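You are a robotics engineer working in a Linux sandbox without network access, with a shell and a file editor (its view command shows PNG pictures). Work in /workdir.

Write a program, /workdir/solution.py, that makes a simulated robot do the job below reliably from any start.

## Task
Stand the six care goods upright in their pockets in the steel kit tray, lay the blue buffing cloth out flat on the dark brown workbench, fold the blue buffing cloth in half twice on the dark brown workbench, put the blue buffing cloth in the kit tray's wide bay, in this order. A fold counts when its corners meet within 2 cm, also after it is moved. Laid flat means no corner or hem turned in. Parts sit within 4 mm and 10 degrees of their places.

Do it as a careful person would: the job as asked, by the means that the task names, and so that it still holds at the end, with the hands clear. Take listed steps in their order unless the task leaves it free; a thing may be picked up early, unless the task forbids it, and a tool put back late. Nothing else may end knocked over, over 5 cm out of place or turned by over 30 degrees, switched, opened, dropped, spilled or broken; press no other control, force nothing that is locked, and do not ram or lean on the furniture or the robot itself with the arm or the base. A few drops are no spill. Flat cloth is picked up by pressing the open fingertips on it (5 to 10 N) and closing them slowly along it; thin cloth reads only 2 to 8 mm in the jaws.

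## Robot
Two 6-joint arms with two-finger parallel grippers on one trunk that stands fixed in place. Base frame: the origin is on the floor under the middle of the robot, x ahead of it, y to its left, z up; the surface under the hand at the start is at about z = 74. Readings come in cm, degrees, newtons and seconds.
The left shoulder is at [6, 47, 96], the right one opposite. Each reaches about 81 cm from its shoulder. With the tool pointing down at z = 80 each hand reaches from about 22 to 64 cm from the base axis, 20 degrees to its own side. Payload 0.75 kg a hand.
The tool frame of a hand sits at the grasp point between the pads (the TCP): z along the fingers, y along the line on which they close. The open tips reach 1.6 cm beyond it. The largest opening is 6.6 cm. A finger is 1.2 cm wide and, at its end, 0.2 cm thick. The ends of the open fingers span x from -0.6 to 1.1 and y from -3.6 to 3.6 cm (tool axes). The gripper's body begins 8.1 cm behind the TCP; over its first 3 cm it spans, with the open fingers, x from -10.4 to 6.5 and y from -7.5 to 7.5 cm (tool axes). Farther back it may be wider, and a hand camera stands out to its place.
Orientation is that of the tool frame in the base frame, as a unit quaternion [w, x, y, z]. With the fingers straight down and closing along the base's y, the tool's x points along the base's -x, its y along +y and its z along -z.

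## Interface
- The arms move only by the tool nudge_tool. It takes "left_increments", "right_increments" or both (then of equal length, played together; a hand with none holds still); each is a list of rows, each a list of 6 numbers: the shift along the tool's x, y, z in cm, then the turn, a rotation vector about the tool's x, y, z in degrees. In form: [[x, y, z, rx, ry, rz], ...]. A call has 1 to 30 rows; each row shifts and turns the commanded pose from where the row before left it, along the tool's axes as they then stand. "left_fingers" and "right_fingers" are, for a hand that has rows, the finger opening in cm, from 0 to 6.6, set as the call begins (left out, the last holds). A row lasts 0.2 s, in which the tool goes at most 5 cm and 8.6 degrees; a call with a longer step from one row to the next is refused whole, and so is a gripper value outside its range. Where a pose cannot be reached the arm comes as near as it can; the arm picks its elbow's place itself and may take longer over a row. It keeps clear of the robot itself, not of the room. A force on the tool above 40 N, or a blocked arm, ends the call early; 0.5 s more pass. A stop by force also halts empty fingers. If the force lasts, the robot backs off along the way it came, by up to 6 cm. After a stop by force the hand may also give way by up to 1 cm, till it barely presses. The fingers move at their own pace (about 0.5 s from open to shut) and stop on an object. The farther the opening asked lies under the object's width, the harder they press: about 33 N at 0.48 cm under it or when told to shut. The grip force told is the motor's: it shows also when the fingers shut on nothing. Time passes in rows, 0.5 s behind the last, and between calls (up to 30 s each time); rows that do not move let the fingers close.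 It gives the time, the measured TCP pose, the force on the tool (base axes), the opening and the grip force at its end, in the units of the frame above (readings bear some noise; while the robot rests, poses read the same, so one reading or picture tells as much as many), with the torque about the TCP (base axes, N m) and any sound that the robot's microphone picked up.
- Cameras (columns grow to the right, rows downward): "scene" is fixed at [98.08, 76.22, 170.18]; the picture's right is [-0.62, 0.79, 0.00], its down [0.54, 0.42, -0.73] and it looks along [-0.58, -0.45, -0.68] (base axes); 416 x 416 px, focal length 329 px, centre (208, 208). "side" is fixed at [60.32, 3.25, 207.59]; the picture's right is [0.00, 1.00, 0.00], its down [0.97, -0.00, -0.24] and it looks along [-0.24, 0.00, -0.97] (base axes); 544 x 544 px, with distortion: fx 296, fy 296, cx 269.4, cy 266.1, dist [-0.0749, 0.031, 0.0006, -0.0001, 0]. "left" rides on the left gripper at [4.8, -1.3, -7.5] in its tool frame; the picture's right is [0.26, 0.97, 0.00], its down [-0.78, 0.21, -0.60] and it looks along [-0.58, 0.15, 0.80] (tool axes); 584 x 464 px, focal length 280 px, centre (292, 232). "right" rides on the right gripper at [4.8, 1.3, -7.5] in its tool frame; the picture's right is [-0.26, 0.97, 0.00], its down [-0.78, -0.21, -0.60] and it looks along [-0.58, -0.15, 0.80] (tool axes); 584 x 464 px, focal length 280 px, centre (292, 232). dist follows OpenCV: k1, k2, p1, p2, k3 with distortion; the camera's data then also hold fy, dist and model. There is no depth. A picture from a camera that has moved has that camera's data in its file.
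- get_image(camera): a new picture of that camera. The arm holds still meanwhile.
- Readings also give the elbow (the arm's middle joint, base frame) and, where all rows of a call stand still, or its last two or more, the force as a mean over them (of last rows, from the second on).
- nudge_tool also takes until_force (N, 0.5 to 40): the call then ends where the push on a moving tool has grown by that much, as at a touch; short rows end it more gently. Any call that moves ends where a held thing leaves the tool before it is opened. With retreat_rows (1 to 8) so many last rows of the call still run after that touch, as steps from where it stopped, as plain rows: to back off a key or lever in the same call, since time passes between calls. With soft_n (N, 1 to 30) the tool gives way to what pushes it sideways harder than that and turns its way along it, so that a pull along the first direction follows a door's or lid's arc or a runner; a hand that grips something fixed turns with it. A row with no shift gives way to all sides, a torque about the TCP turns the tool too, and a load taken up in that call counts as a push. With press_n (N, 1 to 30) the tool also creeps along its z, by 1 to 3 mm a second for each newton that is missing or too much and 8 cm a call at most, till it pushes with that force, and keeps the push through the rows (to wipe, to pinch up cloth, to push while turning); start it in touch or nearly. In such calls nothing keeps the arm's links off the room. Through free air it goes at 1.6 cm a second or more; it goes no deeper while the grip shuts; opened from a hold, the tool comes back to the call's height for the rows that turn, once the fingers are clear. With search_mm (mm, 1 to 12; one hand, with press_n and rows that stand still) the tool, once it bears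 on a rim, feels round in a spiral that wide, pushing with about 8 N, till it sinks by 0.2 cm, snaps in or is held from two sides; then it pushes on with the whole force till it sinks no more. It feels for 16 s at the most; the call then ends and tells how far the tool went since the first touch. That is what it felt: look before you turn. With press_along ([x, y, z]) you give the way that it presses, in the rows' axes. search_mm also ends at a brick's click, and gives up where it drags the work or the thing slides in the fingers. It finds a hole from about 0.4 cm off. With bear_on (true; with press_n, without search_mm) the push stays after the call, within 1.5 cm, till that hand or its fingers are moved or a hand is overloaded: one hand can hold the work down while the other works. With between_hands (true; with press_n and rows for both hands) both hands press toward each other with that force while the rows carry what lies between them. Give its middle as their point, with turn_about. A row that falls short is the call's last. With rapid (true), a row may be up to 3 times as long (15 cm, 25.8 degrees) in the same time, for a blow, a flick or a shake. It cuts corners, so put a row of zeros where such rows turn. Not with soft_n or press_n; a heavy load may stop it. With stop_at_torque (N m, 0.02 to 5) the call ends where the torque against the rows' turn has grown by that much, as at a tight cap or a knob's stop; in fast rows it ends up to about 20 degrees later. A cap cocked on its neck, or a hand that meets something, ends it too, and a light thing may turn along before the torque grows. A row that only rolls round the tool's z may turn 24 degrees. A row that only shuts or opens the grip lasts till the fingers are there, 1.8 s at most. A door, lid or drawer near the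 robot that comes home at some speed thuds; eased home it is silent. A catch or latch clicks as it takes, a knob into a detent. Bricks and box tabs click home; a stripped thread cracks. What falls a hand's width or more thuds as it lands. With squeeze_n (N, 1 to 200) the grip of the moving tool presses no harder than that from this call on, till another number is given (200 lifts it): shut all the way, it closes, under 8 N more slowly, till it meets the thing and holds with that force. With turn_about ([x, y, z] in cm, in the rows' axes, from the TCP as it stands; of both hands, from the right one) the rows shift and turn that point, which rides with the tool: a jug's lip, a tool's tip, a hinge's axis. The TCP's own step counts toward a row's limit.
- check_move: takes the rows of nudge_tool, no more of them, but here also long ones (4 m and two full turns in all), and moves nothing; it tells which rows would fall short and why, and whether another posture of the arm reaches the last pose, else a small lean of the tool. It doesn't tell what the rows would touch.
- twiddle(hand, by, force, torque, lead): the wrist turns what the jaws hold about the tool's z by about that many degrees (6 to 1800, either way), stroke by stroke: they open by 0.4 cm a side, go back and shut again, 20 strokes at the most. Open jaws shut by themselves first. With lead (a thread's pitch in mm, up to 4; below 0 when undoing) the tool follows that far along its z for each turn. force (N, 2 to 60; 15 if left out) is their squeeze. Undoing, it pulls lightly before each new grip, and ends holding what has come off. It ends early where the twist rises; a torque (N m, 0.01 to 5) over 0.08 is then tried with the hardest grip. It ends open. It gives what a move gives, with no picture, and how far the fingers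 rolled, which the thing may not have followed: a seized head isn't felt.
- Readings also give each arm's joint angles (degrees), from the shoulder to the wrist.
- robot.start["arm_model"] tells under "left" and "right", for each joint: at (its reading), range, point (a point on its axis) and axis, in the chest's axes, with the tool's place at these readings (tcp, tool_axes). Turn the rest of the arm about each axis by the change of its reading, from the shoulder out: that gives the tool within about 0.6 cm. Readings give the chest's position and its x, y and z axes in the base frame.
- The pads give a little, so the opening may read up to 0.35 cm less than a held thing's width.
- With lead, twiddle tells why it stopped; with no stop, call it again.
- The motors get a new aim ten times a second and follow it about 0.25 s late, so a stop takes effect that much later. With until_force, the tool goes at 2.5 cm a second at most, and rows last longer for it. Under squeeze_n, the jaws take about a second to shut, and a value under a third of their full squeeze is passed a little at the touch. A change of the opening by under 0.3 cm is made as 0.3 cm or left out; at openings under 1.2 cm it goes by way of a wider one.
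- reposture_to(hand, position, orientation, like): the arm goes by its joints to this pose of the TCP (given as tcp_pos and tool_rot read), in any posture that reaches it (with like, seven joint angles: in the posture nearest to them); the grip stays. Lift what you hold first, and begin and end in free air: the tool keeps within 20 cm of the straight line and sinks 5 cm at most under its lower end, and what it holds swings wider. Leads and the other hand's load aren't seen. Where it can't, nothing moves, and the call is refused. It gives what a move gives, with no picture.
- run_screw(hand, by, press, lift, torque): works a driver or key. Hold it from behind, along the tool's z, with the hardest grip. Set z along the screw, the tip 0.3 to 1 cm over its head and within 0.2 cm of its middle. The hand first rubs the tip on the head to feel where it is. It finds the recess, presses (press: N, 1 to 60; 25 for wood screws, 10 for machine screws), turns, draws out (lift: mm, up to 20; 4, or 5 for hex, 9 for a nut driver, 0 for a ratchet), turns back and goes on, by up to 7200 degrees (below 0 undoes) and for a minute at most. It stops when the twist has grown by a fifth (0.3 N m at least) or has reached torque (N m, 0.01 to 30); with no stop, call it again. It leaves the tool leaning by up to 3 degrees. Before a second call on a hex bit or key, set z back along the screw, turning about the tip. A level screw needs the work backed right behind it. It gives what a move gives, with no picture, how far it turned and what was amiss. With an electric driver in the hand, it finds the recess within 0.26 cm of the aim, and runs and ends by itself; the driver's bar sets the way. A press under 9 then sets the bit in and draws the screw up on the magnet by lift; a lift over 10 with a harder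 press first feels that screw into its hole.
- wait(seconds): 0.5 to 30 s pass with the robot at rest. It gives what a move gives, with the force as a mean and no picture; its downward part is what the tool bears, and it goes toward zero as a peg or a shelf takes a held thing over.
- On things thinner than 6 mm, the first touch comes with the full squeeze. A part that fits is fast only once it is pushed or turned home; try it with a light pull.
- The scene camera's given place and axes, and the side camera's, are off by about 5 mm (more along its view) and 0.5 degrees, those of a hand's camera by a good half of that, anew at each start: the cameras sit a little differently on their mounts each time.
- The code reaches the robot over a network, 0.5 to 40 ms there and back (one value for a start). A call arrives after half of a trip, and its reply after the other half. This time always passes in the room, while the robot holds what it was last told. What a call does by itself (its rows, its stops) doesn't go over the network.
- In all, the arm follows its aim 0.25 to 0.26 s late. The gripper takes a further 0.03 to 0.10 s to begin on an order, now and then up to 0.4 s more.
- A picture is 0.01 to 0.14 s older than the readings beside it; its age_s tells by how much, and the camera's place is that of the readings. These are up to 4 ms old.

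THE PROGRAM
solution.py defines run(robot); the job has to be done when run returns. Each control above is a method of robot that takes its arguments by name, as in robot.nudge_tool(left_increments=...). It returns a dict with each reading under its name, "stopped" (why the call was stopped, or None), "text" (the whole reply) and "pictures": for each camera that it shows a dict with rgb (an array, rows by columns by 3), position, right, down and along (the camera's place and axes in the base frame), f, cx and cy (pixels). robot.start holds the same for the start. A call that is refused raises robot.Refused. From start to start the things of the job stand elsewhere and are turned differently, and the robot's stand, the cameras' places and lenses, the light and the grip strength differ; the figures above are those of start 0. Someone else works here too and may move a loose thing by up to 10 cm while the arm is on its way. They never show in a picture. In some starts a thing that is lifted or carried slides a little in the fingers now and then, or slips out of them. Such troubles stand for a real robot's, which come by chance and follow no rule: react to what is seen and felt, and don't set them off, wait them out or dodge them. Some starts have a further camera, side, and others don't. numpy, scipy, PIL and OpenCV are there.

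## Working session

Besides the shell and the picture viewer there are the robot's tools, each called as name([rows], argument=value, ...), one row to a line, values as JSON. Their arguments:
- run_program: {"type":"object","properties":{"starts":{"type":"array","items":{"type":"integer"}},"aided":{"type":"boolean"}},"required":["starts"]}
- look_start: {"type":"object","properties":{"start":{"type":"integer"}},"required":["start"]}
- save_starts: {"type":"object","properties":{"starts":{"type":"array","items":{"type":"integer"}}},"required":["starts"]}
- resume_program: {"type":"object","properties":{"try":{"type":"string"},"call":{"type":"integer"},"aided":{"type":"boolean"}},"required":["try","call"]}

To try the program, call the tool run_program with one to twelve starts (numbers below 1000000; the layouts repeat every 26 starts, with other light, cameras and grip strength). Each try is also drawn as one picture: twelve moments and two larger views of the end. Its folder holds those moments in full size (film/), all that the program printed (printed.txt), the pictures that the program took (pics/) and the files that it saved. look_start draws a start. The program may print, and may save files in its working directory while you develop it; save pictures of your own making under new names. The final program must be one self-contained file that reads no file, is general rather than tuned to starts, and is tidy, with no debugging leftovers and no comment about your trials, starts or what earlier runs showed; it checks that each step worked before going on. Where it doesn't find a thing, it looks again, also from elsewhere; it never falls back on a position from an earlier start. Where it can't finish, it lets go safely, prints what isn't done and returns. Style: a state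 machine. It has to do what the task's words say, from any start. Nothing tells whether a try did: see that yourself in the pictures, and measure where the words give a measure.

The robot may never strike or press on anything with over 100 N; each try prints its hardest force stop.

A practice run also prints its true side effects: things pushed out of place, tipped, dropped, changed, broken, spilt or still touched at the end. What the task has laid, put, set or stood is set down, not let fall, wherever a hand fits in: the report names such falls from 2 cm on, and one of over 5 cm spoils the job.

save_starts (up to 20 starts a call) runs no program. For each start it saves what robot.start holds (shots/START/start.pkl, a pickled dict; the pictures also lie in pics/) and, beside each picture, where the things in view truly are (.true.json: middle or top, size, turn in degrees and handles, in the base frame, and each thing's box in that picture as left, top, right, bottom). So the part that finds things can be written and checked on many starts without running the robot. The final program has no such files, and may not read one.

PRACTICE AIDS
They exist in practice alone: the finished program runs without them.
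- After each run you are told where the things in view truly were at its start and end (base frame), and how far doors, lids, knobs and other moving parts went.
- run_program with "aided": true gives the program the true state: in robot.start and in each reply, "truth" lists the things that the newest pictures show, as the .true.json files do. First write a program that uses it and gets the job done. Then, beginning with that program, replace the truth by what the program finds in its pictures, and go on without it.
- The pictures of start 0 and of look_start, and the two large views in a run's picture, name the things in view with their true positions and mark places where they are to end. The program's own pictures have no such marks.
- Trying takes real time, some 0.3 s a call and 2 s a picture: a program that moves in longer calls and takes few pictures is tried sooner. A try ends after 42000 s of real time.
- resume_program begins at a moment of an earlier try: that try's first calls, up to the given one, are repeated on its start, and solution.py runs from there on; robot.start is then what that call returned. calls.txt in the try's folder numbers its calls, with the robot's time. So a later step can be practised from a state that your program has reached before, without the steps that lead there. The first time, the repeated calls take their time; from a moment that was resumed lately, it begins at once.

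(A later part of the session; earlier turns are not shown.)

```bash
cd /workdir && cat src/dev3.py exp/p2.py mk.sh o.sh cl.sh
```

```text
import pickle, time
LOG=[]; OUT=open('out.txt','w'); T0=time.time(); WHY=collections.Counter()
np.set_printoptions(linewidth=200,suppress=True,precision=2,legacy='1.25')
class Spy:
    def __init__(s,r): s.r=r; s.start=r.start; s.Refused=r.Refused; s.clock=r.start.get('clock',0); s.truth=r.start.get('truth'); s.n=0; s.last=r.start; s.aided='truth' in r.start; SPY.append(s)
    def __getattr__(s,name):
        def call(**k):
            try: r=getattr(s.r,name)(**k)
            except s.Refused as e: P('REFUSED',name,str(e)[:200]); s.n+=1; raise
            s.n+=1; s.clock=r.get('clock',s.clock); s.truth=r.get('truth',s.truth); s.aided|='truth' in r
            if 'clock' in r: s.last=r
            extra={k:v for k,v in r.items() if k not in ('text','pictures','truth','stopped','clock','chest position','chest axes') and not k.startswith(('left_','right_')) and 'joints allow' not in k and 'stops so far' not in k}
            if extra and name!='get_image': P('EXTRA',name,str(extra)[:400])
            if r.get('stopped'): P('STOPPED',name,r['stopped'])
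            return r
        return call
V={}; SPY=[]; JOBS=[]; GAUGE=[np.zeros(3)]
def P(*a): print('[%d %.0fs]'%(SPY[0].n,SPY[0].clock),*a,file=OUT,flush=True)
def true(name): return [t for t in (SPY[0].truth or []) if name in t['name']]
def CLOTH(tag,grip=None):
    if not SPY[0].aided: return
    cams=JOBS[0].body.fixed_cameras
    if grip is not None: JOBS[0].body.look(grip.arm); LOG[-1]['tag']=tag; cams=[None]+cams
    if tag=='decide': cams=[None]+cams
    TRUTH.clear()
    for cam in cams:
        if cam: SPY[0].get_image(camera=cam)
        if true('blue'): break
    else: return P('TRUE',tag,'not seen')
    t=true('blue')[0]; tr=true('steel kit tray')
    if tr: GAUGE[0]=flat(JOBS[0].world.tray.p-tr[0]['centre'])
    c=np.array(t['own_corners'])+GAUGE[0]; d=np.sort(spatial.distance.pdist(c)); h=np.sort(spatial.distance.pdist(c[:,:2]))
    TRUTH[:]=[d,t]
    if tag in('down','FINAL','hang'):
        l=JOBS[0].world.tray.local(c); P('TRUE',tag,'x',(l[:,0]-BAY).round(1),'y',l[:,1].round(1),'z',(c[:,2]-FLOOR).round(1),'top',t['top_z'],'max %.1f'%d[-1])
    elif grip is None: P('TRUE',tag,'open',t['lies_open'],'top',t['top_z'],(c-BENCH*UP).round(1).tolist(),'gaps',d.round(1),'level %.1f'%h[-1])
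    else: P('TRUE',tag,'in',((c-grip.hem)@grip.inward).round(1),'side',((c-grip.hem)@grip.side).round(1),'z',(c[:,2]-BENCH).round(1),'top',t['top_z'],'max %.1f'%d[-1])
VIEWS=[]; TRUTH=[]; OPT=eval('dict(%s)'%open('/workdir/opts.txt').read())
def EXTRA(job,point,tag='bay',ds=(26,30,34),clear=87):
    a=job.left; qs=list(itertools.islice(a.viewpoints(point,ds,clear),24)); got=qs[:1]
    while qs and len(got)<3: got.append(max(qs,key=lambda q:min(norm(a.camera_at(q)[0].p-a.camera_at(g)[0].p) for g in got)))
    for q in got: job.body.travel(a,q,fingers=OPEN); job.body.look(a); LOG[-1]['tag']=tag
_decide=ClothJob.decide
def decide(s):
    r=_decide(s); P('VERDICT',r.__name__)
    if OPT.get('spots') and len(s.done)>1:
        f,size=s.sheet.rectangle()
        if len(s.done)==2:
            for a in s.arms:
                q=next(a.viewpoints(f.apply((0,a.sign*13,0.5)),(24,28,32),81),None); s.body.park(s.body.other(a))
                if q is not None: s.body.travel(a,q,fingers=OPEN); s.body.look(a); LOG[-1]['tag']='strip'
        else: s.body.park(s.right); EXTRA(s,f.p+UP,'quarter',(22,26,30),82)
    if TRUTH and OPT.get('gate'):
        d,t=TRUTH
        if r.__name__=='fold_again' and d[1]>2.3: P('GATE strip'); s.done=[]; r=s.spread
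        if r.__name__=='stow' and d[-1]>2.6: P('GATE quarter'); s.done=[]; r=s.pull
    return None if OPT.get('once') and r.__name__ in('spread','pull') and s.attempts['first fold'] else r
ClothJob.decide=decide
_add=Sheet.add
def add(s,v):
    if not s.sharpness.any(): VIEWS.clear()
    VIEWS.append(v); _add(s,v)
Sheet.add=add
def SHOW(job):
    sheet=job.sheet; im=np.zeros(BENCH_CHART.shape+(3,),np.uint8); best=np.zeros(BENCH_CHART.shape)
    for v in VIEWS:
        s=sharpness(v,CLOTH_POINTS); b=s>best; im[b]=sample(v.rgb,v.project(CLOTH_POINTS))[b]; best[b]=s[b]
    im=(255*(im/255.)**0.7).astype(np.uint8)
    for t in sheet.tips(): cv2.circle(im,tuple(np.round(BENCH_CHART.cells(t.place)).astype(int).tolist()),4,(255,0,0),1)
    im=cv2.getRectSubPix(im,(260,300),tuple(map(float,BENCH_CHART.cells(sheet.outline.mean(0))))).transpose(1,0,2)[::-1,::-1]
    cv2.imwrite('sheet_%04d.jpg'%SPY[0].n,np.ascontiguousarray(im[:,:,::-1])); P('  views',len(VIEWS))
_look=Body.look
def look(self,arm):
    v=_look(self,arm); v.n=SPY[0].n
    LOG.append(dict(n=SPY[0].n,side=arm.side,q=arm.q.copy(),pose=(v.pose.p,v.pose.R),mount=(arm.mount.p,arm.mount.R),opening=arm.opening,truth=SPY[0].truth,errors=arm.errors.copy(),tint=v.bench_tint))
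    return v
Body.look=look
def dump(**k): pickle.dump(dict(log=LOG,start={a:b for a,b in SPY[0].start.items() if a!='pictures'},**k),open('log.pkl','wb'))
def bare_view(v):
    for k in ('smooth','shade','tint','tint_bounds','rgb'): v.__dict__.pop(k,None)
    v.likenesses={}; return v
class Saver(pickle.Pickler):
    def persistent_id(s,o):
        if isinstance(o,type) and globals().get(o.__name__) is o and o.__module__==Pose.__module__: return ('cls',o.__name__)
        if isinstance(o,Spy): return ('robot',)
        if isinstance(o,Kind): return ('kind',o.name)
        if isinstance(o,np.ndarray) and o.shape[:2]==(464,584) and o.dtype==np.float32: return ('none',)
class Loader(pickle.Unpickler):
    def persistent_load(s,p): return None if p[0]=='none' else globals()[p[1]] if p[0]=='cls' else SPY[0] if p[0]=='robot' else KINDS[p[1]]
def mark(r): return [r['clock']]+list(r['left_tcp_pos'])+list(r['right_tcp_pos'])
def keep(job,state):
    import gzip
    with gzip.open('ck_%d.pkz'%SPY[0].n,'wb',1) as f:
        pickle.dump(dict(n=SPY[0].n,mark=mark(SPY[0].last),state=state),f); Saver(f).dump(job)
    P('KEPT',state)
def opener(f):
    import gzip
    return gzip.open(f,'rb') if f.endswith('z') else open(f,'rb')
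def revive():
    import glob
    m=np.array(mark(SPY[0].start)); best=[]
    for f in glob.glob('/workdir/runs/*/ck_*.pk?'):
        h=pickle.load(opener(f)); d=np.abs(np.array(h['mark'])-m); best.append((d[0]*0.05+d[1:].sum(),f))
    d,f=min(best,key=lambda b:(round(b[0],2),[-ord(c) for c in b[1]]))
    with opener(f) as fh: h=pickle.load(fh); job=Loader(fh).load()
    (job.world.__dict__).setdefault('cramped',[]); job.__dict__.setdefault('holds',[]); hasattr(job,'hands') and job.hands.__dict__.setdefault('calibration',job.job.calibration); SPY[0].n=h['n']; P('REVIVED',f,'%.2f'%d,h['state']); job.body.note(SPY[0].start)
    if d>1.0:
        for arm in job.body.arms: job.body.synchronise(arm)
    return job,h['state']
KEEP={'chart_bench','fold_once','fold_again','stow','spread'}
def drive(job,state):
    while state:
        if state.__name__ in KEEP: keep(job,state.__name__)
        if state.__name__ in('spread','pull') and time.time()-T0>OPT.get('real',1e9): return P('TIME')
        if state.__name__=='choose' and not OPT.get('goods',1): return
        if state.__name__ in OPT.get('stop',()): return
        WHY.clear(); t=time.time()
        try: state=state()
        except Trouble as trouble: state=job.recover(state,trouble)
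        if WHY: P('  why',dict(WHY))
Machine.run=drive
def variant():
    L=open('/workdir/variants.txt').read().strip().split('\n'); open('/workdir/variants.txt','w').write('\n'.join(L[1:]+L[:1])); P('VARIANT',L[0]); return eval('dict(%s)'%L[0])
def main(robot):
    if robot.start['clock']<1:
        job=Job(robot); JOBS.append(job); job.run(job.wake); state='finish'
    else:
        job,state=revive(); JOBS.append(job); V.update(variant())
        for k in V:
            if k.isupper(): setattr(FaceGrip,k,V[k])
    if isinstance(job,Job):
        job=ClothJob(job); state='chart_bench'
    job.run(getattr(job,state)); job.job.finish(); P('END',job.done,dict(job.attempts))
def run(robot):
    robot=Spy(robot)
    try: main(robot)
    except Exception:
        import traceback; P(traceback.format_exc()); print('EXC')
    P('real',time.time()-T0)
    dump()
def corners(tag):
    for cam in JOBS[0].body.fixed_cameras:
        SPY[0].get_image(camera=cam)
        if true('blue'): break
    P('C',tag,(np.array(true('blue')[0]['own_corners'])-BENCH*UP).round(1).tolist(),[(a.tool.apply(FINGERTIP)-BENCH*UP).round(1).tolist()+[a.opening] for a in JOBS[0].body.arms])
_pinch=Hands.pinch
def pinch(s,p,i):
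    corners('before'); r=_pinch(s,p,i); corners('pinched'); s.body.look(p.arm); LOG[-1]['tag']='pinch'; return r
Hands.pinch=pinch
def lab(s):
    middles,carry,lay=plan_first_fold(s.world,s.arms,s.sheet); body,hands=s.body,s.hands
    carry=s.take(carry,middles,17.0,True); span=carry.station[4]
    hands.carry(carry,lay.lifting(carry,span)); body.wait(1.0); corners('hang')
    low=lay.lowering(carry,span)
    hands.carry(carry,low[:4],2.0); corners('0.75'); hands.carry(carry,low[4:],2.0); corners('down')
    for a in s.arms: body.look(a); LOG[-1]['tag']='pinch'
    body.set_fingers(carry.arms,3.0); corners('open')
    for a in s.arms: body.look(a); LOG[-1]['tag']='pinch'
    hands.let_go(carry,3.0); corners('free')
    for a in s.arms: body.look(a); LOG[-1]['tag']='pinch'
ClothJob.fold_once=lab
#!/bin/bash
cat "$@" > solution.py; python3 -c "import ast;ast.parse(open('solution.py').read())"
#!/bin/bash
for r in "$@"; do for d in runs/${r}_start*; do echo "== $d"; cut -c1-${W:-190} $d/out.txt | grep -av "tray share\|KEPT\|DONE\|END\|REVIVED\|offset\|views"; done; done
#!/bin/bash
# cl.sh RUN [pattern] [width]: cloth log
for d in runs/$1_start*; do echo "== $d"; sed -n '/KEPT chart_bench\|REVIVED/,$p' $d/out.txt | grep -E "${2:-TRUE decide|shape|VERDICT|GATE|TROUBLE|STOPPED|PULL|FINAL|END|real}" | sed 's/array//g; s/  */ /g; s/\[\[.*\]\] gaps/gaps/; s/TRUE decide //' | cut -c1-${3:-110}; done
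```

resume_program(try="170_start19", call=229)

```text
start 19: the program ran to its end; ended at 433 s after 4 calls; force stops 0; side effects: none; picture: runs/173_start19/film.png
truly, at the start (base frame, cm): steel kit tray middle [40.2, 51.8, 75.4], turned -93.0 degrees; polish bottle middle [73.3, 45.3, 78.4], turned -44.0 degrees; wax jar middle [72.1, 26.5, 76.0], turned -77.0 degrees; buffing bar middle [66.7, 35.7, 77.1], turned 160.0 degrees; buffing bar middle [64.7, 47.3, 77.1], turned -65.0 degrees; scouring block middle [51.5, 22.5, 76.3], turned 120.0 degrees; hand brush middle [60.3, 36.0, 76.5], turned 122.0 degrees; blue buffing cloth middle [42.1, 9.2, 76.1], its own corners [[46.5, 6.1, 74.1], [54.8, 12.2, 74.1], [49.7, 6.5, 76.9], [30.6, 6.1, 74.2]], 19% lying open; dark brown workbench top [60.0, -10.5, 74.0], turned -90.0 degrees; kit tray's wide bay top [40.0, 48.3, 74.4], turned -93.0 degrees
truly, at the end (base frame, cm): steel kit tray middle [40.2, 51.8, 75.4], turned -93.0 degrees; polish bottle middle [73.3, 45.3, 78.4], turned -44.0 degrees; wax jar middle [72.1, 26.5, 76.0], turned -77.0 degrees; buffing bar middle [66.7, 35.7, 77.1], turned 160.0 degrees; buffing bar middle [64.7, 47.3, 77.1], turned -65.0 degrees; scouring block middle [51.5, 22.5, 76.3], turned 120.0 degrees; hand brush middle [60.3, 36.0, 76.5], turned 122.0 degrees; blue buffing cloth middle [42.2, -2.0, 74.2], its own corners [[56.5, -22.0, 74.1], [27.3, -21.0, 74.4], [28.0, 18.2, 74.1], [55.9, 16.6, 75.5]], 99% lying open; dark brown workbench top [60.0, -10.5, 74.0], turned -90.0 degrees; kit tray's wide bay top [40.0, 48.3, 74.4], turned -93.0 degrees
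EXC
```

```bash
cd /workdir && cat runs/173_start19/out.txt | cut -c1-220
```

```text
[229 431s] REVIVED /workdir/runs/170_start19/ck_229.pkz 0.09 fold_once
[229 431s] VARIANT x=0
[229 431s]   way -1 roll 35 smooth False -24
[231 433s]   offset [-0.04 -0.01] misfit 1.6 cloth 347
[231 433s]   line 0.65 at 0.09
[233 433s] Traceback (most recent call last):
  File "solution.py", line 3291, in run
    try: main(robot)
         ~~~~^^^^^^^
  File "solution.py", line 3288, in main
    job.run(getattr(job,state)); job.job.finish(); P('END',job.done,dict(job.attempts))
    ~~~~~~~^^^^^^^^^^^^^^^^^^^^
  File "solution.py", line 3273, in drive
    try: state=state()
               ~~~~~^^
  File "solution.py", line 3307, in lab
    carry=s.take(carry,middles,17.0,True); span=carry.station[4]
  File "solution.py", line 2982, in take
    pinches[pinch.arm] = self.hands.pinch(pinch.shifted(shift), (carry.middle if carry.behind is None else carry.behind) - pinch.point)
                         ~~~~~~~~~~~~~~~~^^^^^^^^^^^^^^^^^^^^^^^^^^^^^^^^^^^^^^^^^^^^^^^^^^^^^^^^^^^^^^^^^^^^^^^^^^^^^^^^^^^^^^^^^^^^^^
  File "solution.py", line 3303, in pinch
    corners('before'); r=_pinch(s,p,i); corners('pinched'); s.body.look(p.arm); LOG[-1]['tag']='pinch'; return r
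    ~~~~~~~^^^^^^^^^^
  File "solution.py", line 3300, in corners
    P('C',tag,(np.array(true('blue')[0]['own_corners'])-BENCH*UP).round(1).tolist(),[(a.tool.apply(FINGERTIP)-BENCH*UP).round(1).tolist()+[a.opening] for a in JOBS[0].body.arms])
                        ~~~~~~~~~~~~^^^
IndexError: list index out of range

[233 433s] real 3.6129517555236816
```

```bash
cd /workdir && ./mk.sh src/[a-k]_*.py src/dev3.py exp/p2.py && echo ok
```

```text
ok
```

resume_program(try="170_start19", call=229, aided=true)

```text
start 19: the program ran to its end; ended at 481 s after 40 calls; force stops 0; side effects: none; picture: runs/174_start19/film.png
truly, at the start (base frame, cm): steel kit tray middle [40.2, 51.8, 75.4], turned -93.0 degrees; polish bottle middle [73.3, 45.3, 78.4], turned -44.0 degrees; wax jar middle [72.1, 26.5, 76.0], turned -77.0 degrees; buffing bar middle [66.7, 35.7, 77.1], turned 160.0 degrees; buffing bar middle [64.7, 47.3, 77.1], turned -65.0 degrees; scouring block middle [51.5, 22.5, 76.3], turned 120.0 degrees; hand brush middle [60.3, 36.0, 76.5], turned 122.0 degrees; blue buffing cloth middle [42.1, 9.2, 76.1], its own corners [[46.5, 6.1, 74.1], [54.8, 12.2, 74.1], [49.7, 6.5, 76.9], [30.6, 6.1, 74.2]], 19% lying open; dark brown workbench top [60.0, -10.5, 74.0], turned -90.0 degrees; kit tray's wide bay top [40.0, 48.3, 74.4], turned -93.0 degrees
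truly, at the end (base frame, cm): steel kit tray middle [40.2, 51.8, 75.4], turned -93.0 degrees; polish bottle middle [73.3, 45.3, 78.4], turned -44.0 degrees; wax jar middle [72.1, 26.5, 76.0], turned -77.0 degrees; buffing bar middle [66.7, 35.7, 77.1], turned 160.0 degrees; buffing bar middle [64.7, 47.3, 77.1], turned -65.0 degrees; scouring block middle [51.5, 22.5, 76.3], turned 120.0 degrees; hand brush middle [60.3, 36.0, 76.5], turned 122.0 degrees; blue buffing cloth middle [36.6, -24.2, 74.3], its own corners [[44.9, -43.4, 74.1], [44.4, -43.5, 74.1], [41.4, -3.9, 74.1], [41.2, -5.1, 75.8]], 51% lying open; dark brown workbench top [60.0, -10.5, 74.0], turned -90.0 degrees; kit tray's wide bay top [40.0, 48.3, 74.4], turned -93.0 degrees
```

```bash
cd /workdir && cat runs/174_start19/out.txt | cut -c1-260; echo; cat runs/172_start19/out.txt | cut -c1-260
```

```text
[229 431s] REVIVED /workdir/runs/170_start19/ck_229.pkz 0.09 fold_once
[229 431s] VARIANT x=0
[229 431s]   way -1 roll 35 smooth False -24
[231 433s]   offset [-0.01 -0.12] misfit 1.9 cloth 346
[231 433s]   line 0.65 at 0.09
[232 433s] C before [[56.5, -22.0, 0.1], [27.3, -21.0, 0.4], [28.0, 18.2, 0.1], [55.9, 16.6, 1.5]] [[42.2, 19.0, 15.7, 6.57], [23.5, -65.6, 30.2, 6.6]]
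[236 438s]   pressed left lean 0.0 [-0.   0.2  0.1] F 4.6
[237 444s]   aside [-0.04  0.21] 0.07
[238 445s]   pinched left 0.28 [-0.03  0.26]
[239 445s] C pinched [[56.7, -21.2, 0.1], [27.3, -20.9, 0.5], [29.3, 18.8, 0.1], [54.4, 17.3, 1.5]] [[42.9, 17.0, 2.1, 0.28], [23.4, -65.6, 30.2, 6.6]]
[242 449s]   offset [-0.01  0.19] misfit 5.0 cloth 341
[242 449s]   line 0.61 at 0.23
[243 449s] C before [[56.7, -21.2, 0.1], [27.3, -20.8, 0.5], [29.4, 18.8, 0.1], [54.4, 17.3, 1.5]] [[43.0, 16.9, 2.2, 0.28], [43.0, -20.0, 14.7, 6.6]]
[245 453s]   pressed right lean 0.0 [-0.1 -0.1 -0.1] F 8.6
[246 454s]   aside [ 0.1  -0.13] -0.03
[247 455s]   pinched right 0.28 [-0.01  0.01]
[248 455s] C pinched [[54.7, -21.6, 0.1], [28.9, -21.1, 0.5], [29.5, 18.5, 0.1], [54.4, 17.0, 1.5]] [[43.1, 16.9, 2.4, 0.28], [42.8, -18.5, 1.9, 0.28]]
[252 461s] C hang [[53.7, -41.7, 4.4], [53.1, -41.9, 4.7], [49.9, -3.0, 5.7], [55.3, -4.1, 7.8]] [[51.7, -4.3, 18.4, 0.28], [55.0, -39.2, 17.9, 0.28]]
[254 464s] C 0.75 [[48.7, -42.7, 0.1], [47.9, -42.9, 0.1], [42.1, -4.5, 0.1], [44.8, -4.9, 2.5]] [[35.0, -5.8, 5.6, 0.28], [38.5, -41.0, 5.2, 0.28]]
[256 466s] C down [[44.8, -43.4, 0.2], [44.3, -43.5, 0.1], [41.3, -3.8, 0.1], [41.1, -5.1, 1.8]] [[29.8, -6.6, 1.7, 0.28], [32.9, -41.5, 1.0, 0.28]]
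[260 467s] C open [[44.9, -43.4, 0.1], [44.4, -43.5, 0.1], [41.4, -3.9, 0.1], [41.2, -5.1, 1.8]] [[29.8, -6.6, 1.7, 2.98], [32.8, -41.5, 0.9, 2.98]]
[265 470s] C free [[44.9, -43.4, 0.1], [44.4, -43.5, 0.1], [41.4, -3.9, 0.1], [41.2, -5.1, 1.8]] [[27.7, -1.8, 11.1, 2.98], [28.0, -42.5, 11.1, 2.98]]
[267 470s]   why {'joints left': 1}
[267 470s] DONE [None, None, None, None, None, None]
[269 481s] END ['flat'] {'spread': 5, 'pull': 1, 'trouble': 1}
[269 481s] real 140.04752326011658

[229 431s] REVIVED /workdir/runs/170_start19/ck_229.pkz 0.09 fold_once
[229 431s] VARIANT x=0
[229 431s]   way -1 roll 35 smooth False -24
[231 433s]   offset [-0.04 -0.01] misfit 1.6 cloth 347
[231 433s]   line 0.65 at 0.09
[232 433s] C before [[56.5, -22.0, 0.1], [27.3, -21.0, 0.4], [28.0, 18.2, 0.1], [55.9, 16.6, 1.5]] [[42.2, 19.1, 15.7, 6.57], [23.5, -65.6, 30.2, 6.6]]
[235 437s]   pressed left lean 0.0 [-0.1  0.3  0. ] F 6.4
[237 444s]   pinched left 0.28
[238 444s] C pinched [[56.7, -21.3, 0.1], [27.3, -21.0, 0.5], [29.5, 18.7, 0.1], [54.3, 17.2, 1.5]] [[43.0, 16.7, 2.1, 0.28], [23.4, -65.5, 30.2, 6.6]]
[241 449s]   offset [-0.06  0.19] misfit 5.3 cloth 338
[241 449s]   line 0.62 at 0.21
[242 449s] C before [[56.7, -21.3, 0.1], [27.3, -20.9, 0.5], [29.7, 18.7, 0.1], [54.2, 17.2, 1.6]] [[43.1, 16.6, 2.3, 0.28], [42.8, -19.8, 14.6, 6.6]]
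[244 452s]   pressed right lean 0.0 [-0.1  0.  -0.1] F 8.9
[246 459s]   pinched right 0.28
[247 459s] C pinched [[54.4, -22.4, 0.1], [31.1, -21.8, 0.4], [29.9, 17.8, 0.1], [54.5, 16.2, 1.5]] [[43.3, 16.5, 2.5, 0.28], [42.7, -18.4, 1.9, 0.28]]
[251 465s] C hang [[54.1, -42.1, 4.8], [51.3, -42.0, 6.9], [50.9, -4.5, 4.6], [54.7, -4.6, 6.9]] [[51.5, -4.5, 18.1, 0.28], [54.9, -39.2, 17.8, 0.28]]
[253 469s] C 0.75 [[49.4, -42.9, 0.1], [43.2, -42.4, 0.1], [44.6, -4.2, 0.1], [44.5, -5.1, 1.8]] [[35.2, -6.0, 5.9, 0.28], [38.5, -40.9, 5.1, 0.28]]
[255 470s] C down [[45.1, -43.7, 0.1], [41.0, -42.8, 0.1], [41.6, -4.6, 0.1], [41.0, -5.2, 1.8]] [[29.6, -6.4, 1.3, 0.28], [33.0, -41.4, 1.0, 0.28]]
[259 471s] C open [[45.1, -43.6, 0.1], [41.0, -42.8, 0.1], [41.6, -4.6, 0.1], [41.1, -5.2, 1.7]] [[29.6, -6.5, 1.2, 2.98], [32.9, -41.4, 0.9, 2.98]]
[264 475s] C free [[45.1, -43.6, 0.1], [41.0, -42.8, 0.1], [41.6, -4.6, 0.1], [41.1, -5.2, 1.7]] [[27.6, -1.8, 11.1, 2.98], [28.1, -42.4, 11.0, 2.98]]
[266 475s]   why {'joints left': 1}
[266 475s] DONE [None, None, None, None, None, None]
[268 486s] END ['flat'] {'spread': 5, 'pull': 1, 'trouble': 1}
[268 486s] real 192.90543866157532
```

```bash
cd /workdir; cat sv.py ofl.py sh.py; cat src/b_cam.py | head -120; grep -h "TRUE decide\|VERDICT\|GATE" runs/170_start*/out.txt | grep -B1 -A0 "fold_again\|stow" | cut -c1-220
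```

```text
import sys,pickle,glob,cv2,numpy as np,os
tag=sys.argv[1]; ims=[]
for r in sys.argv[2:]:
  for d in sorted(glob.glob('runs/%s*'%r)):
    L=pickle.load(open(d+'/log.pkl','rb'))['log']; pics=sorted(glob.glob(d+'/pics/*.png'))
    own={s:[p for p in pics if p.endswith('_%s.png'%s)] for s in('left','right')}
    for s in own:
        es=[e for e in L if e['side']==s]
        for e,p in zip(es[::-1],own[s][::-1]):
            if e.get('tag','').startswith(tag) and s in os.environ.get('S','left right'):
                im=cv2.imread(p)[:400,40:544]; im=(255*(im/255.)**0.75).astype(np.uint8); k=float(os.environ.get('K',0.75)); im=cv2.resize(im,None,fx=k,fy=k,interpolation=cv2.INTER_AREA)
                cv2.putText(im,'%s@%d %s'%(d.split('/')[1].replace('start',''),e['n'],s[0]),(2,14),0,0.5,(0,255,255),1); ims.append((d,e['n'],im))
ims=[i[2] for i in sorted(ims,key=lambda i:i[:2])]; n=int(os.environ.get('N',4)); rows=[]
while ims: part=ims[:n]; ims=ims[n:]; rows.append(np.hstack(part+[part[0]*0]*(n-len(part))))
cv2.imwrite('v/a.jpg',np.vstack(rows),[cv2.IMWRITE_JPEG_QUALITY,88])
import sys,pickle,glob,gzip,os
_s=''.join(open(f).read() for f in sorted(glob.glob('/workdir/src/[a-k]_*.py')))+open('/workdir/src/dev3.py').read().replace("OUT=open('out.txt','w')","OUT=sys.stdout")
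exec(compile(_s,'all','exec'))
class _R:
    n=0; clock=0; aided=False; truth=None
SPY.append(_R())
def ck(f):
    with opener(f) as fh: h=pickle.load(fh); job=Loader(fh).load()
    return job
exec(open('an.py').read())
import re,gzip
def P(*a): pass
WHY=collections.Counter()
class Loader(pickle.Unpickler):
    def persistent_load(s,p): return None if p[0] in('none','robot') else globals()[p[1]] if p[0]=='cls' else KINDS[p[1]]
def job_of(f):
    with (gzip.open(f) if f.endswith('z') else open(f,'rb')) as fh: pickle.load(fh); return Loader(fh).load()
def sheets(d):
    L,vs=hand_views(d); world=job_of(sorted(glob.glob('runs/%s/ck_*.pkz'%d),key=os.path.getmtime)[-1]).world; true=None
    for l in open('runs/%s/out.txt'%d):
        m=re.match(r'\[(\d+) .*TRUE decide open (\S+) top (\S+) (\[\[.*\]\])',l)
        if m: true=(float(m[2]),float(m[3]),np.array(eval(m[4]))+BENCH*UP)
        m=re.match(r'\[(\d+) .* views (\d+)',l)
        if m:
            s=Sheet(world); s.n=int(m[1]); s.true=true; s.run=d; s.views=[v for v in vs if v.n<=s.n][-int(m[2]):]
            for v in s.views: s.add(v)
            yield s
def mosaic(sheet,r=27,k=1.3,lines=(),text=''):
    im=np.zeros(BENCH_CHART.shape+(3,),np.uint8); best=np.zeros(BENCH_CHART.shape)
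    for v in sheet.views:
        s=sharpness(v,CLOTH_POINTS); b=s>best; im[b]=sample(v.rgb,v.project(CLOTH_POINTS))[b]; best[b]=s[b]
    im=(255*(im/255.)**0.7).astype(np.uint8); px=lambda p:tuple(np.round(BENCH_CHART.cells(p)).astype(int).tolist())
    for t in sheet.tips(): cv2.circle(im,px(t.place),4,(255,0,0),1)
    if sheet.true:
        for c in sheet.true[2]: cv2.circle(im,px(c),1,(255,255,0),2)
    for i,(a,b) in enumerate(lines): cv2.line(im,px(a),px(b),((0,255,0),(255,0,255))[i>0],1)
    im=cv2.getRectSubPix(im,(int(r*8),int(r*10)),tuple(map(float,BENCH_CHART.cells(sheet.rectangle()[0].p)))).transpose(1,0,2)[::-1,::-1]
    im=cv2.resize(np.ascontiguousarray(im),None,fx=k,fy=k); cv2.putText(im,'%s/%d %s'%(sheet.run.replace('_start','.'),sheet.n,text),(2,12),0,0.42,(255,255,0)); return im


# ---------------------------------------------------------------- pictures

# Ranges of log(red / green), log(blue / green) and log brightness, each relative to the bench.
COLOURS = {"bench": ((-0.09, 0.09), (-0.09, 0.08), (-0.7, 0.55)),
           "red": ((0.55, 9), (-0.4, 0.3), (-9, 9)),
           "yellow": ((0.0, 0.45), (-9, -0.6), (-9, 9)),
           "green": ((-9, -0.27), (-0.8, -0.12), (-9, 9)),
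           "pink": ((0.18, 0.55), (0.06, 0.4), (-9, 9)),
           "orange": ((0.31, 0.62), (-0.7, -0.22), (-9, 9)),
           "wood": ((0.08, 0.34), (-0.62, -0.22), (-9, 9)),
           "cream": ((-0.11, 0.1), (-0.32, -0.07), (0.3, 9)),
           "white": ((-0.18, 0.1), (-0.07, 0.16), (0.15, 9)),
           "blue": ((-9, -0.15), (0.14, 9), (-9, 9))}


class View:
    """A picture with its camera's pose (x right, y down, z along) and lens."""

    def __init__(self, picture):
        self.rgb = np.ascontiguousarray(picture["rgb"][:, :, :3], np.uint8)
        axes = np.column_stack([picture["right"], picture["down"], picture["along"]])
        self.pose = Pose(picture["position"], Rotation.from_matrix(axes).as_matrix())
        self.focal = vec(picture["f"], picture.get("fy", picture["f"]))
        self.centre = vec(picture["cx"], picture["cy"]) - 0.5
        self.dist = np.array(picture["dist"], float) if "dist" in picture else None
        self.size = vec(self.rgb.shape[1], self.rgb.shape[0])
        self.hidden = np.zeros(self.rgb.shape[:2], np.uint8)
        self.smooth = cv2.GaussianBlur(self.rgb.astype(np.float32), (0, 0), 0.7) + 8
        self.shade = np.log(self.smooth.mean(2))
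        red, green, blue = cv2.split(np.log(self.smooth))
        self.tint = np.dstack([red - green, blue - green, self.shade])
        clipped = 0.3 * np.clip((self.smooth - 245) / 12, 0, 1) * (self.smooth.min(2, keepdims=True) < 220)
        self.tint_bounds = [self.tint - np.dstack([clipped[..., 1], clipped[..., 1], 0 * self.shade]),
                            self.tint + np.dstack([clipped[..., 0], clipped[..., 2], 0 * self.shade])]
        self.bench_tint = vec(0.06, -0.02, 4.15)
        self.likenesses = {}
        self.blockers = []

    def likeness(self, colour):
        """How much each pixel looks like a colour, from 0 to 1."""
        if colour not in self.likenesses:
            low, high = (np.array(COLOURS[colour]).T + self.bench_tint).astype(np.float32)
            least, most = self.tint_bounds
            inside = np.minimum(most - low, high - least) / np.float32((0.08, 0.08, 0.3))
            self.likenesses[colour] = np.clip(inside.min(2) + 0.5, 0, 1)
        return self.likenesses[colour]

    def measure_bench(self):
        """The bench's tint in this picture, or None if little of it shows."""
        pixels = self.project(Chart((30, -25), (58, 25), 1.0).points(BENCH))
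        tints = sample(self.tint, pixels)[self.shows(pixels)]
        tints = tints[(np.abs(tints - vec(0.06, -0.02, 4.15)) < (0.17, 0.17, 0.7)).all(1)]
        return np.median(tints, axis=0) if len(tints) > 200 else None

    def pixels(self, local):
        """Pixels of points given in the camera's frame."""
        flat = local[..., :2] / np.maximum(local[..., 2:], 0.2)
        if self.dist is not None:
            k1, k2, p1, p2, k3 = self.dist
            flat = np.clip(flat, -1.5, 1.5)
            x, y = flat[..., 0], flat[..., 1]
            r2 = x * x + y * y
            gain = 1 + r2 * (k1 + r2 * (k2 + r2 * k3))
            flat = np.stack([x * gain + 2 * p1 * x * y + p2 * (r2 + 2 * x * x),
                             y * gain + 2 * p2 * x * y + p1 * (r2 + 2 * y * y)], -1)
        return np.clip(flat * self.focal + self.centre, -2e4, 2e4)

    def project(self, points):
        return self.pixels(self.pose.local(points))

    def rays(self, pixels):
        flat = (np.asarray(pixels, float).reshape(-1, 2) - self.centre) / self.focal
        if self.dist is not None:
            flat = cv2.undistortPoints(flat[:, None], np.eye(3), self.dist)[:, 0]
        return np.column_stack([flat, np.ones(len(flat))]) @ self.pose.R.T

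    def on_level(self, pixels, z):
        """Where the pixels' rays meet the level plane at height z."""
        rays = self.rays(pixels)
        return self.pose.p + rays * ((z - self.pose.p[2]) / np.minimum(rays[:, 2], -1e-3))[:, None]

    def frames(self, pixels, margin=2):
        return ((pixels >= margin) & (pixels <= self.size - 1 - margin)).all(-1)

    def shows(self, pixels, margin=2):
        """Which pixels lie in the picture and behind nothing that is known to be in the way."""
        index = np.clip(np.round(pixels), 0, self.size - 1).astype(int)
        return self.frames(pixels, margin) & (self.hidden[index[..., 1], index[..., 0]] == 0)

    def outline(self, points, grow=0):
        """Mask of the convex hull of the points."""
        mask = np.zeros(self.rgb.shape[:2], np.uint8)
        local = self.pose.local(points)
        if (local[:, 2] > 0.2).any():
            hull = cv2.convexHull(np.round(self.pixels(local)).astype(np.int32))
            cv2.fillConvexPoly(mask, hull, 1)
            if grow:
                cv2.polylines(mask, [hull], True, 1, 2 * grow)
        return mask

    def hide(self, points, grow=3):
        """Note a convex body that stands in the way."""
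        self.hidden = self.hidden | self.outline(points, grow)
        self.blockers = self.blockers + [spatial.ConvexHull(points).equations]

    def covered(self, points):
        """Which points lie behind one of the bodies that are known to be in the way."""
        covered = np.zeros(len(points), bool)
        for faces in self.blockers:
            outside = faces[:, :3] @ self.pose.p + faces[:, 3]
            rate = (points - self.pose.p) @ faces[:, :3].T + 1e-9
            enters = np.where(rate < 0, -outside / rate, 0).max(1)
            covered |= enters < np.where(rate > 0, -outside / rate, 1).min(1).clip(None, 1)
        return covered

    def normals(self, points, tangents, outward):
        """Pixels of edge points, and the edges' unit normals in the picture on the side of `outward`."""
        pixels = self.project(points)
[254 482s] TRUE decide open 0.51 top 76.5 [[45.2, -42.8, 0.1], [42.8, -43.5, 0.1], [41.4, -3.8, 0.1], [41.1, -4.5, 1.8]] gaps [ 1.9  2.5 38.6 39.1 39.2 39.7] level 39.7
[254 482s] VERDICT fold_again
--
[325 623s] TRUE decide open 0.51 top 76.5 [[45.2, -42.6, 0.1], [42.7, -43.5, 0.1], [40.9, -4.4, 0.1], [41.0, -4.2, 1.7]] gaps [ 1.6  2.7 38.4 38.7 39.1 39.4] level 39.3
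[325 623s] VERDICT fold_again
--
[437 836s] TRUE decide open 0.5 top 75.5 [[45.1, -42.7, 0.2], [44.5, -42.8, 0.1], [41.5, -3.5, 0.1], [41.3, -4.5, 1.4]] gaps [ 0.6  1.7 38.4 38.5 39.4 39.4] level 39.4
[437 836s] VERDICT fold_again
[472 896s] TRUE decide open 0.27 top 75.9 [[41.7, -1.6, 0.1], [41.3, -2.0, 0.5], [41.6, -4.1, 0.1], [42.0, -4.1, 0.4]] gaps [0.5 0.7 2.2 2.2 2.5 2.5] level 2.5
[472 896s] VERDICT stow
[512 973s] TRUE decide open 0.27 top 75.6 [[41.1, -1.2, 0.3], [40.8, -1.3, 0.5], [41.3, -4.1, 0.1], [41.6, -4.0, 0.4]] gaps [0.4 0.4 2.8 2.8 2.9 2.9] level 2.9
[512 973s] VERDICT stow
--
[218 430s] TRUE decide open 0.49 top 76.0 [[45.6, -42.0, 0.1], [40.8, -39.4, 0.1], [41.5, -3.8, 0.7], [41.4, -3.6, 0.9]] gaps [ 0.3  5.5 35.6 35.8 38.4 38.6] level 38.6
[218 430s] VERDICT fold_again
--
[286 574s] TRUE decide open 0.51 top 76.5 [[44.9, -42.9, 0.1], [41.6, -43.7, 0.1], [41.1, -4.6, 0.6], [41.3, -3.8, 1.0]] gaps [ 0.9  3.4 38.5 39.1 39.3 39.9] level 39.9
[286 574s] VERDICT fold_again
--
[355 709s] TRUE decide open 0.51 top 76.5 [[45.3, -42.8, 0.1], [42.3, -43.1, 0.1], [41.3, -4.5, 0.3], [41.3, -4.0, 0.6]] gaps [ 0.6  3.  38.5 38.6 39.  39.1] level 39.1
[355 709s] VERDICT fold_again
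--
[555 1078s] TRUE decide open 0.5 top 76.1 [[40.6, -2.7, 0.7], [40.2, -4.2, 2.1], [44.8, -42.2, 0.3], [44.4, -41.9, 0.1]] gaps [ 0.5  2.1 38.  38.3 39.4 39.7] level 39.7
[555 1078s] VERDICT fold_again
[586 1133s] TRUE decide open 0.49 top 76.1 [[40.8, -2.9, 0.7], [40.4, -4.4, 2.1], [44.3, -42.2, 0.1], [43.7, -41.9, 0.1]] gaps [ 0.7  2.1 37.7 38.1 39.1 39.5] level 39.5
[586 1133s] VERDICT fold_again
[616 1187s] TRUE decide open 0.48 top 76.7 [[40.9, -3.0, 0.7], [40.5, -4.5, 2.1], [43.3, -42.5, 0.1], [42.8, -42.1, 0.1]] gaps [ 0.6  2.1 37.7 38.2 39.2 39.6] level 39.6
[616 1187s] VERDICT fold_again
--
[525 954s] TRUE decide open 0.5 top 75.4 [[44.4, -42.4, 0.1], [44.7, -42.3, 0.1], [42.1, -3.2, 0.7], [41.9, -3.4, 0.5]] gaps [ 0.3  0.3 39.  39.1 39.2 39.3] level 39.3
[525 954s] VERDICT fold_again
[557 1007s] TRUE decide open 0.49 top 75.9 [[43.7, -42.6, 0.1], [43.9, -42.5, 0.2], [42.1, -3.2, 0.7], [41.8, -3.4, 0.5]] gaps [ 0.2  0.4 39.2 39.2 39.3 39.4] level 39.4
[557 1007s] VERDICT fold_again
```

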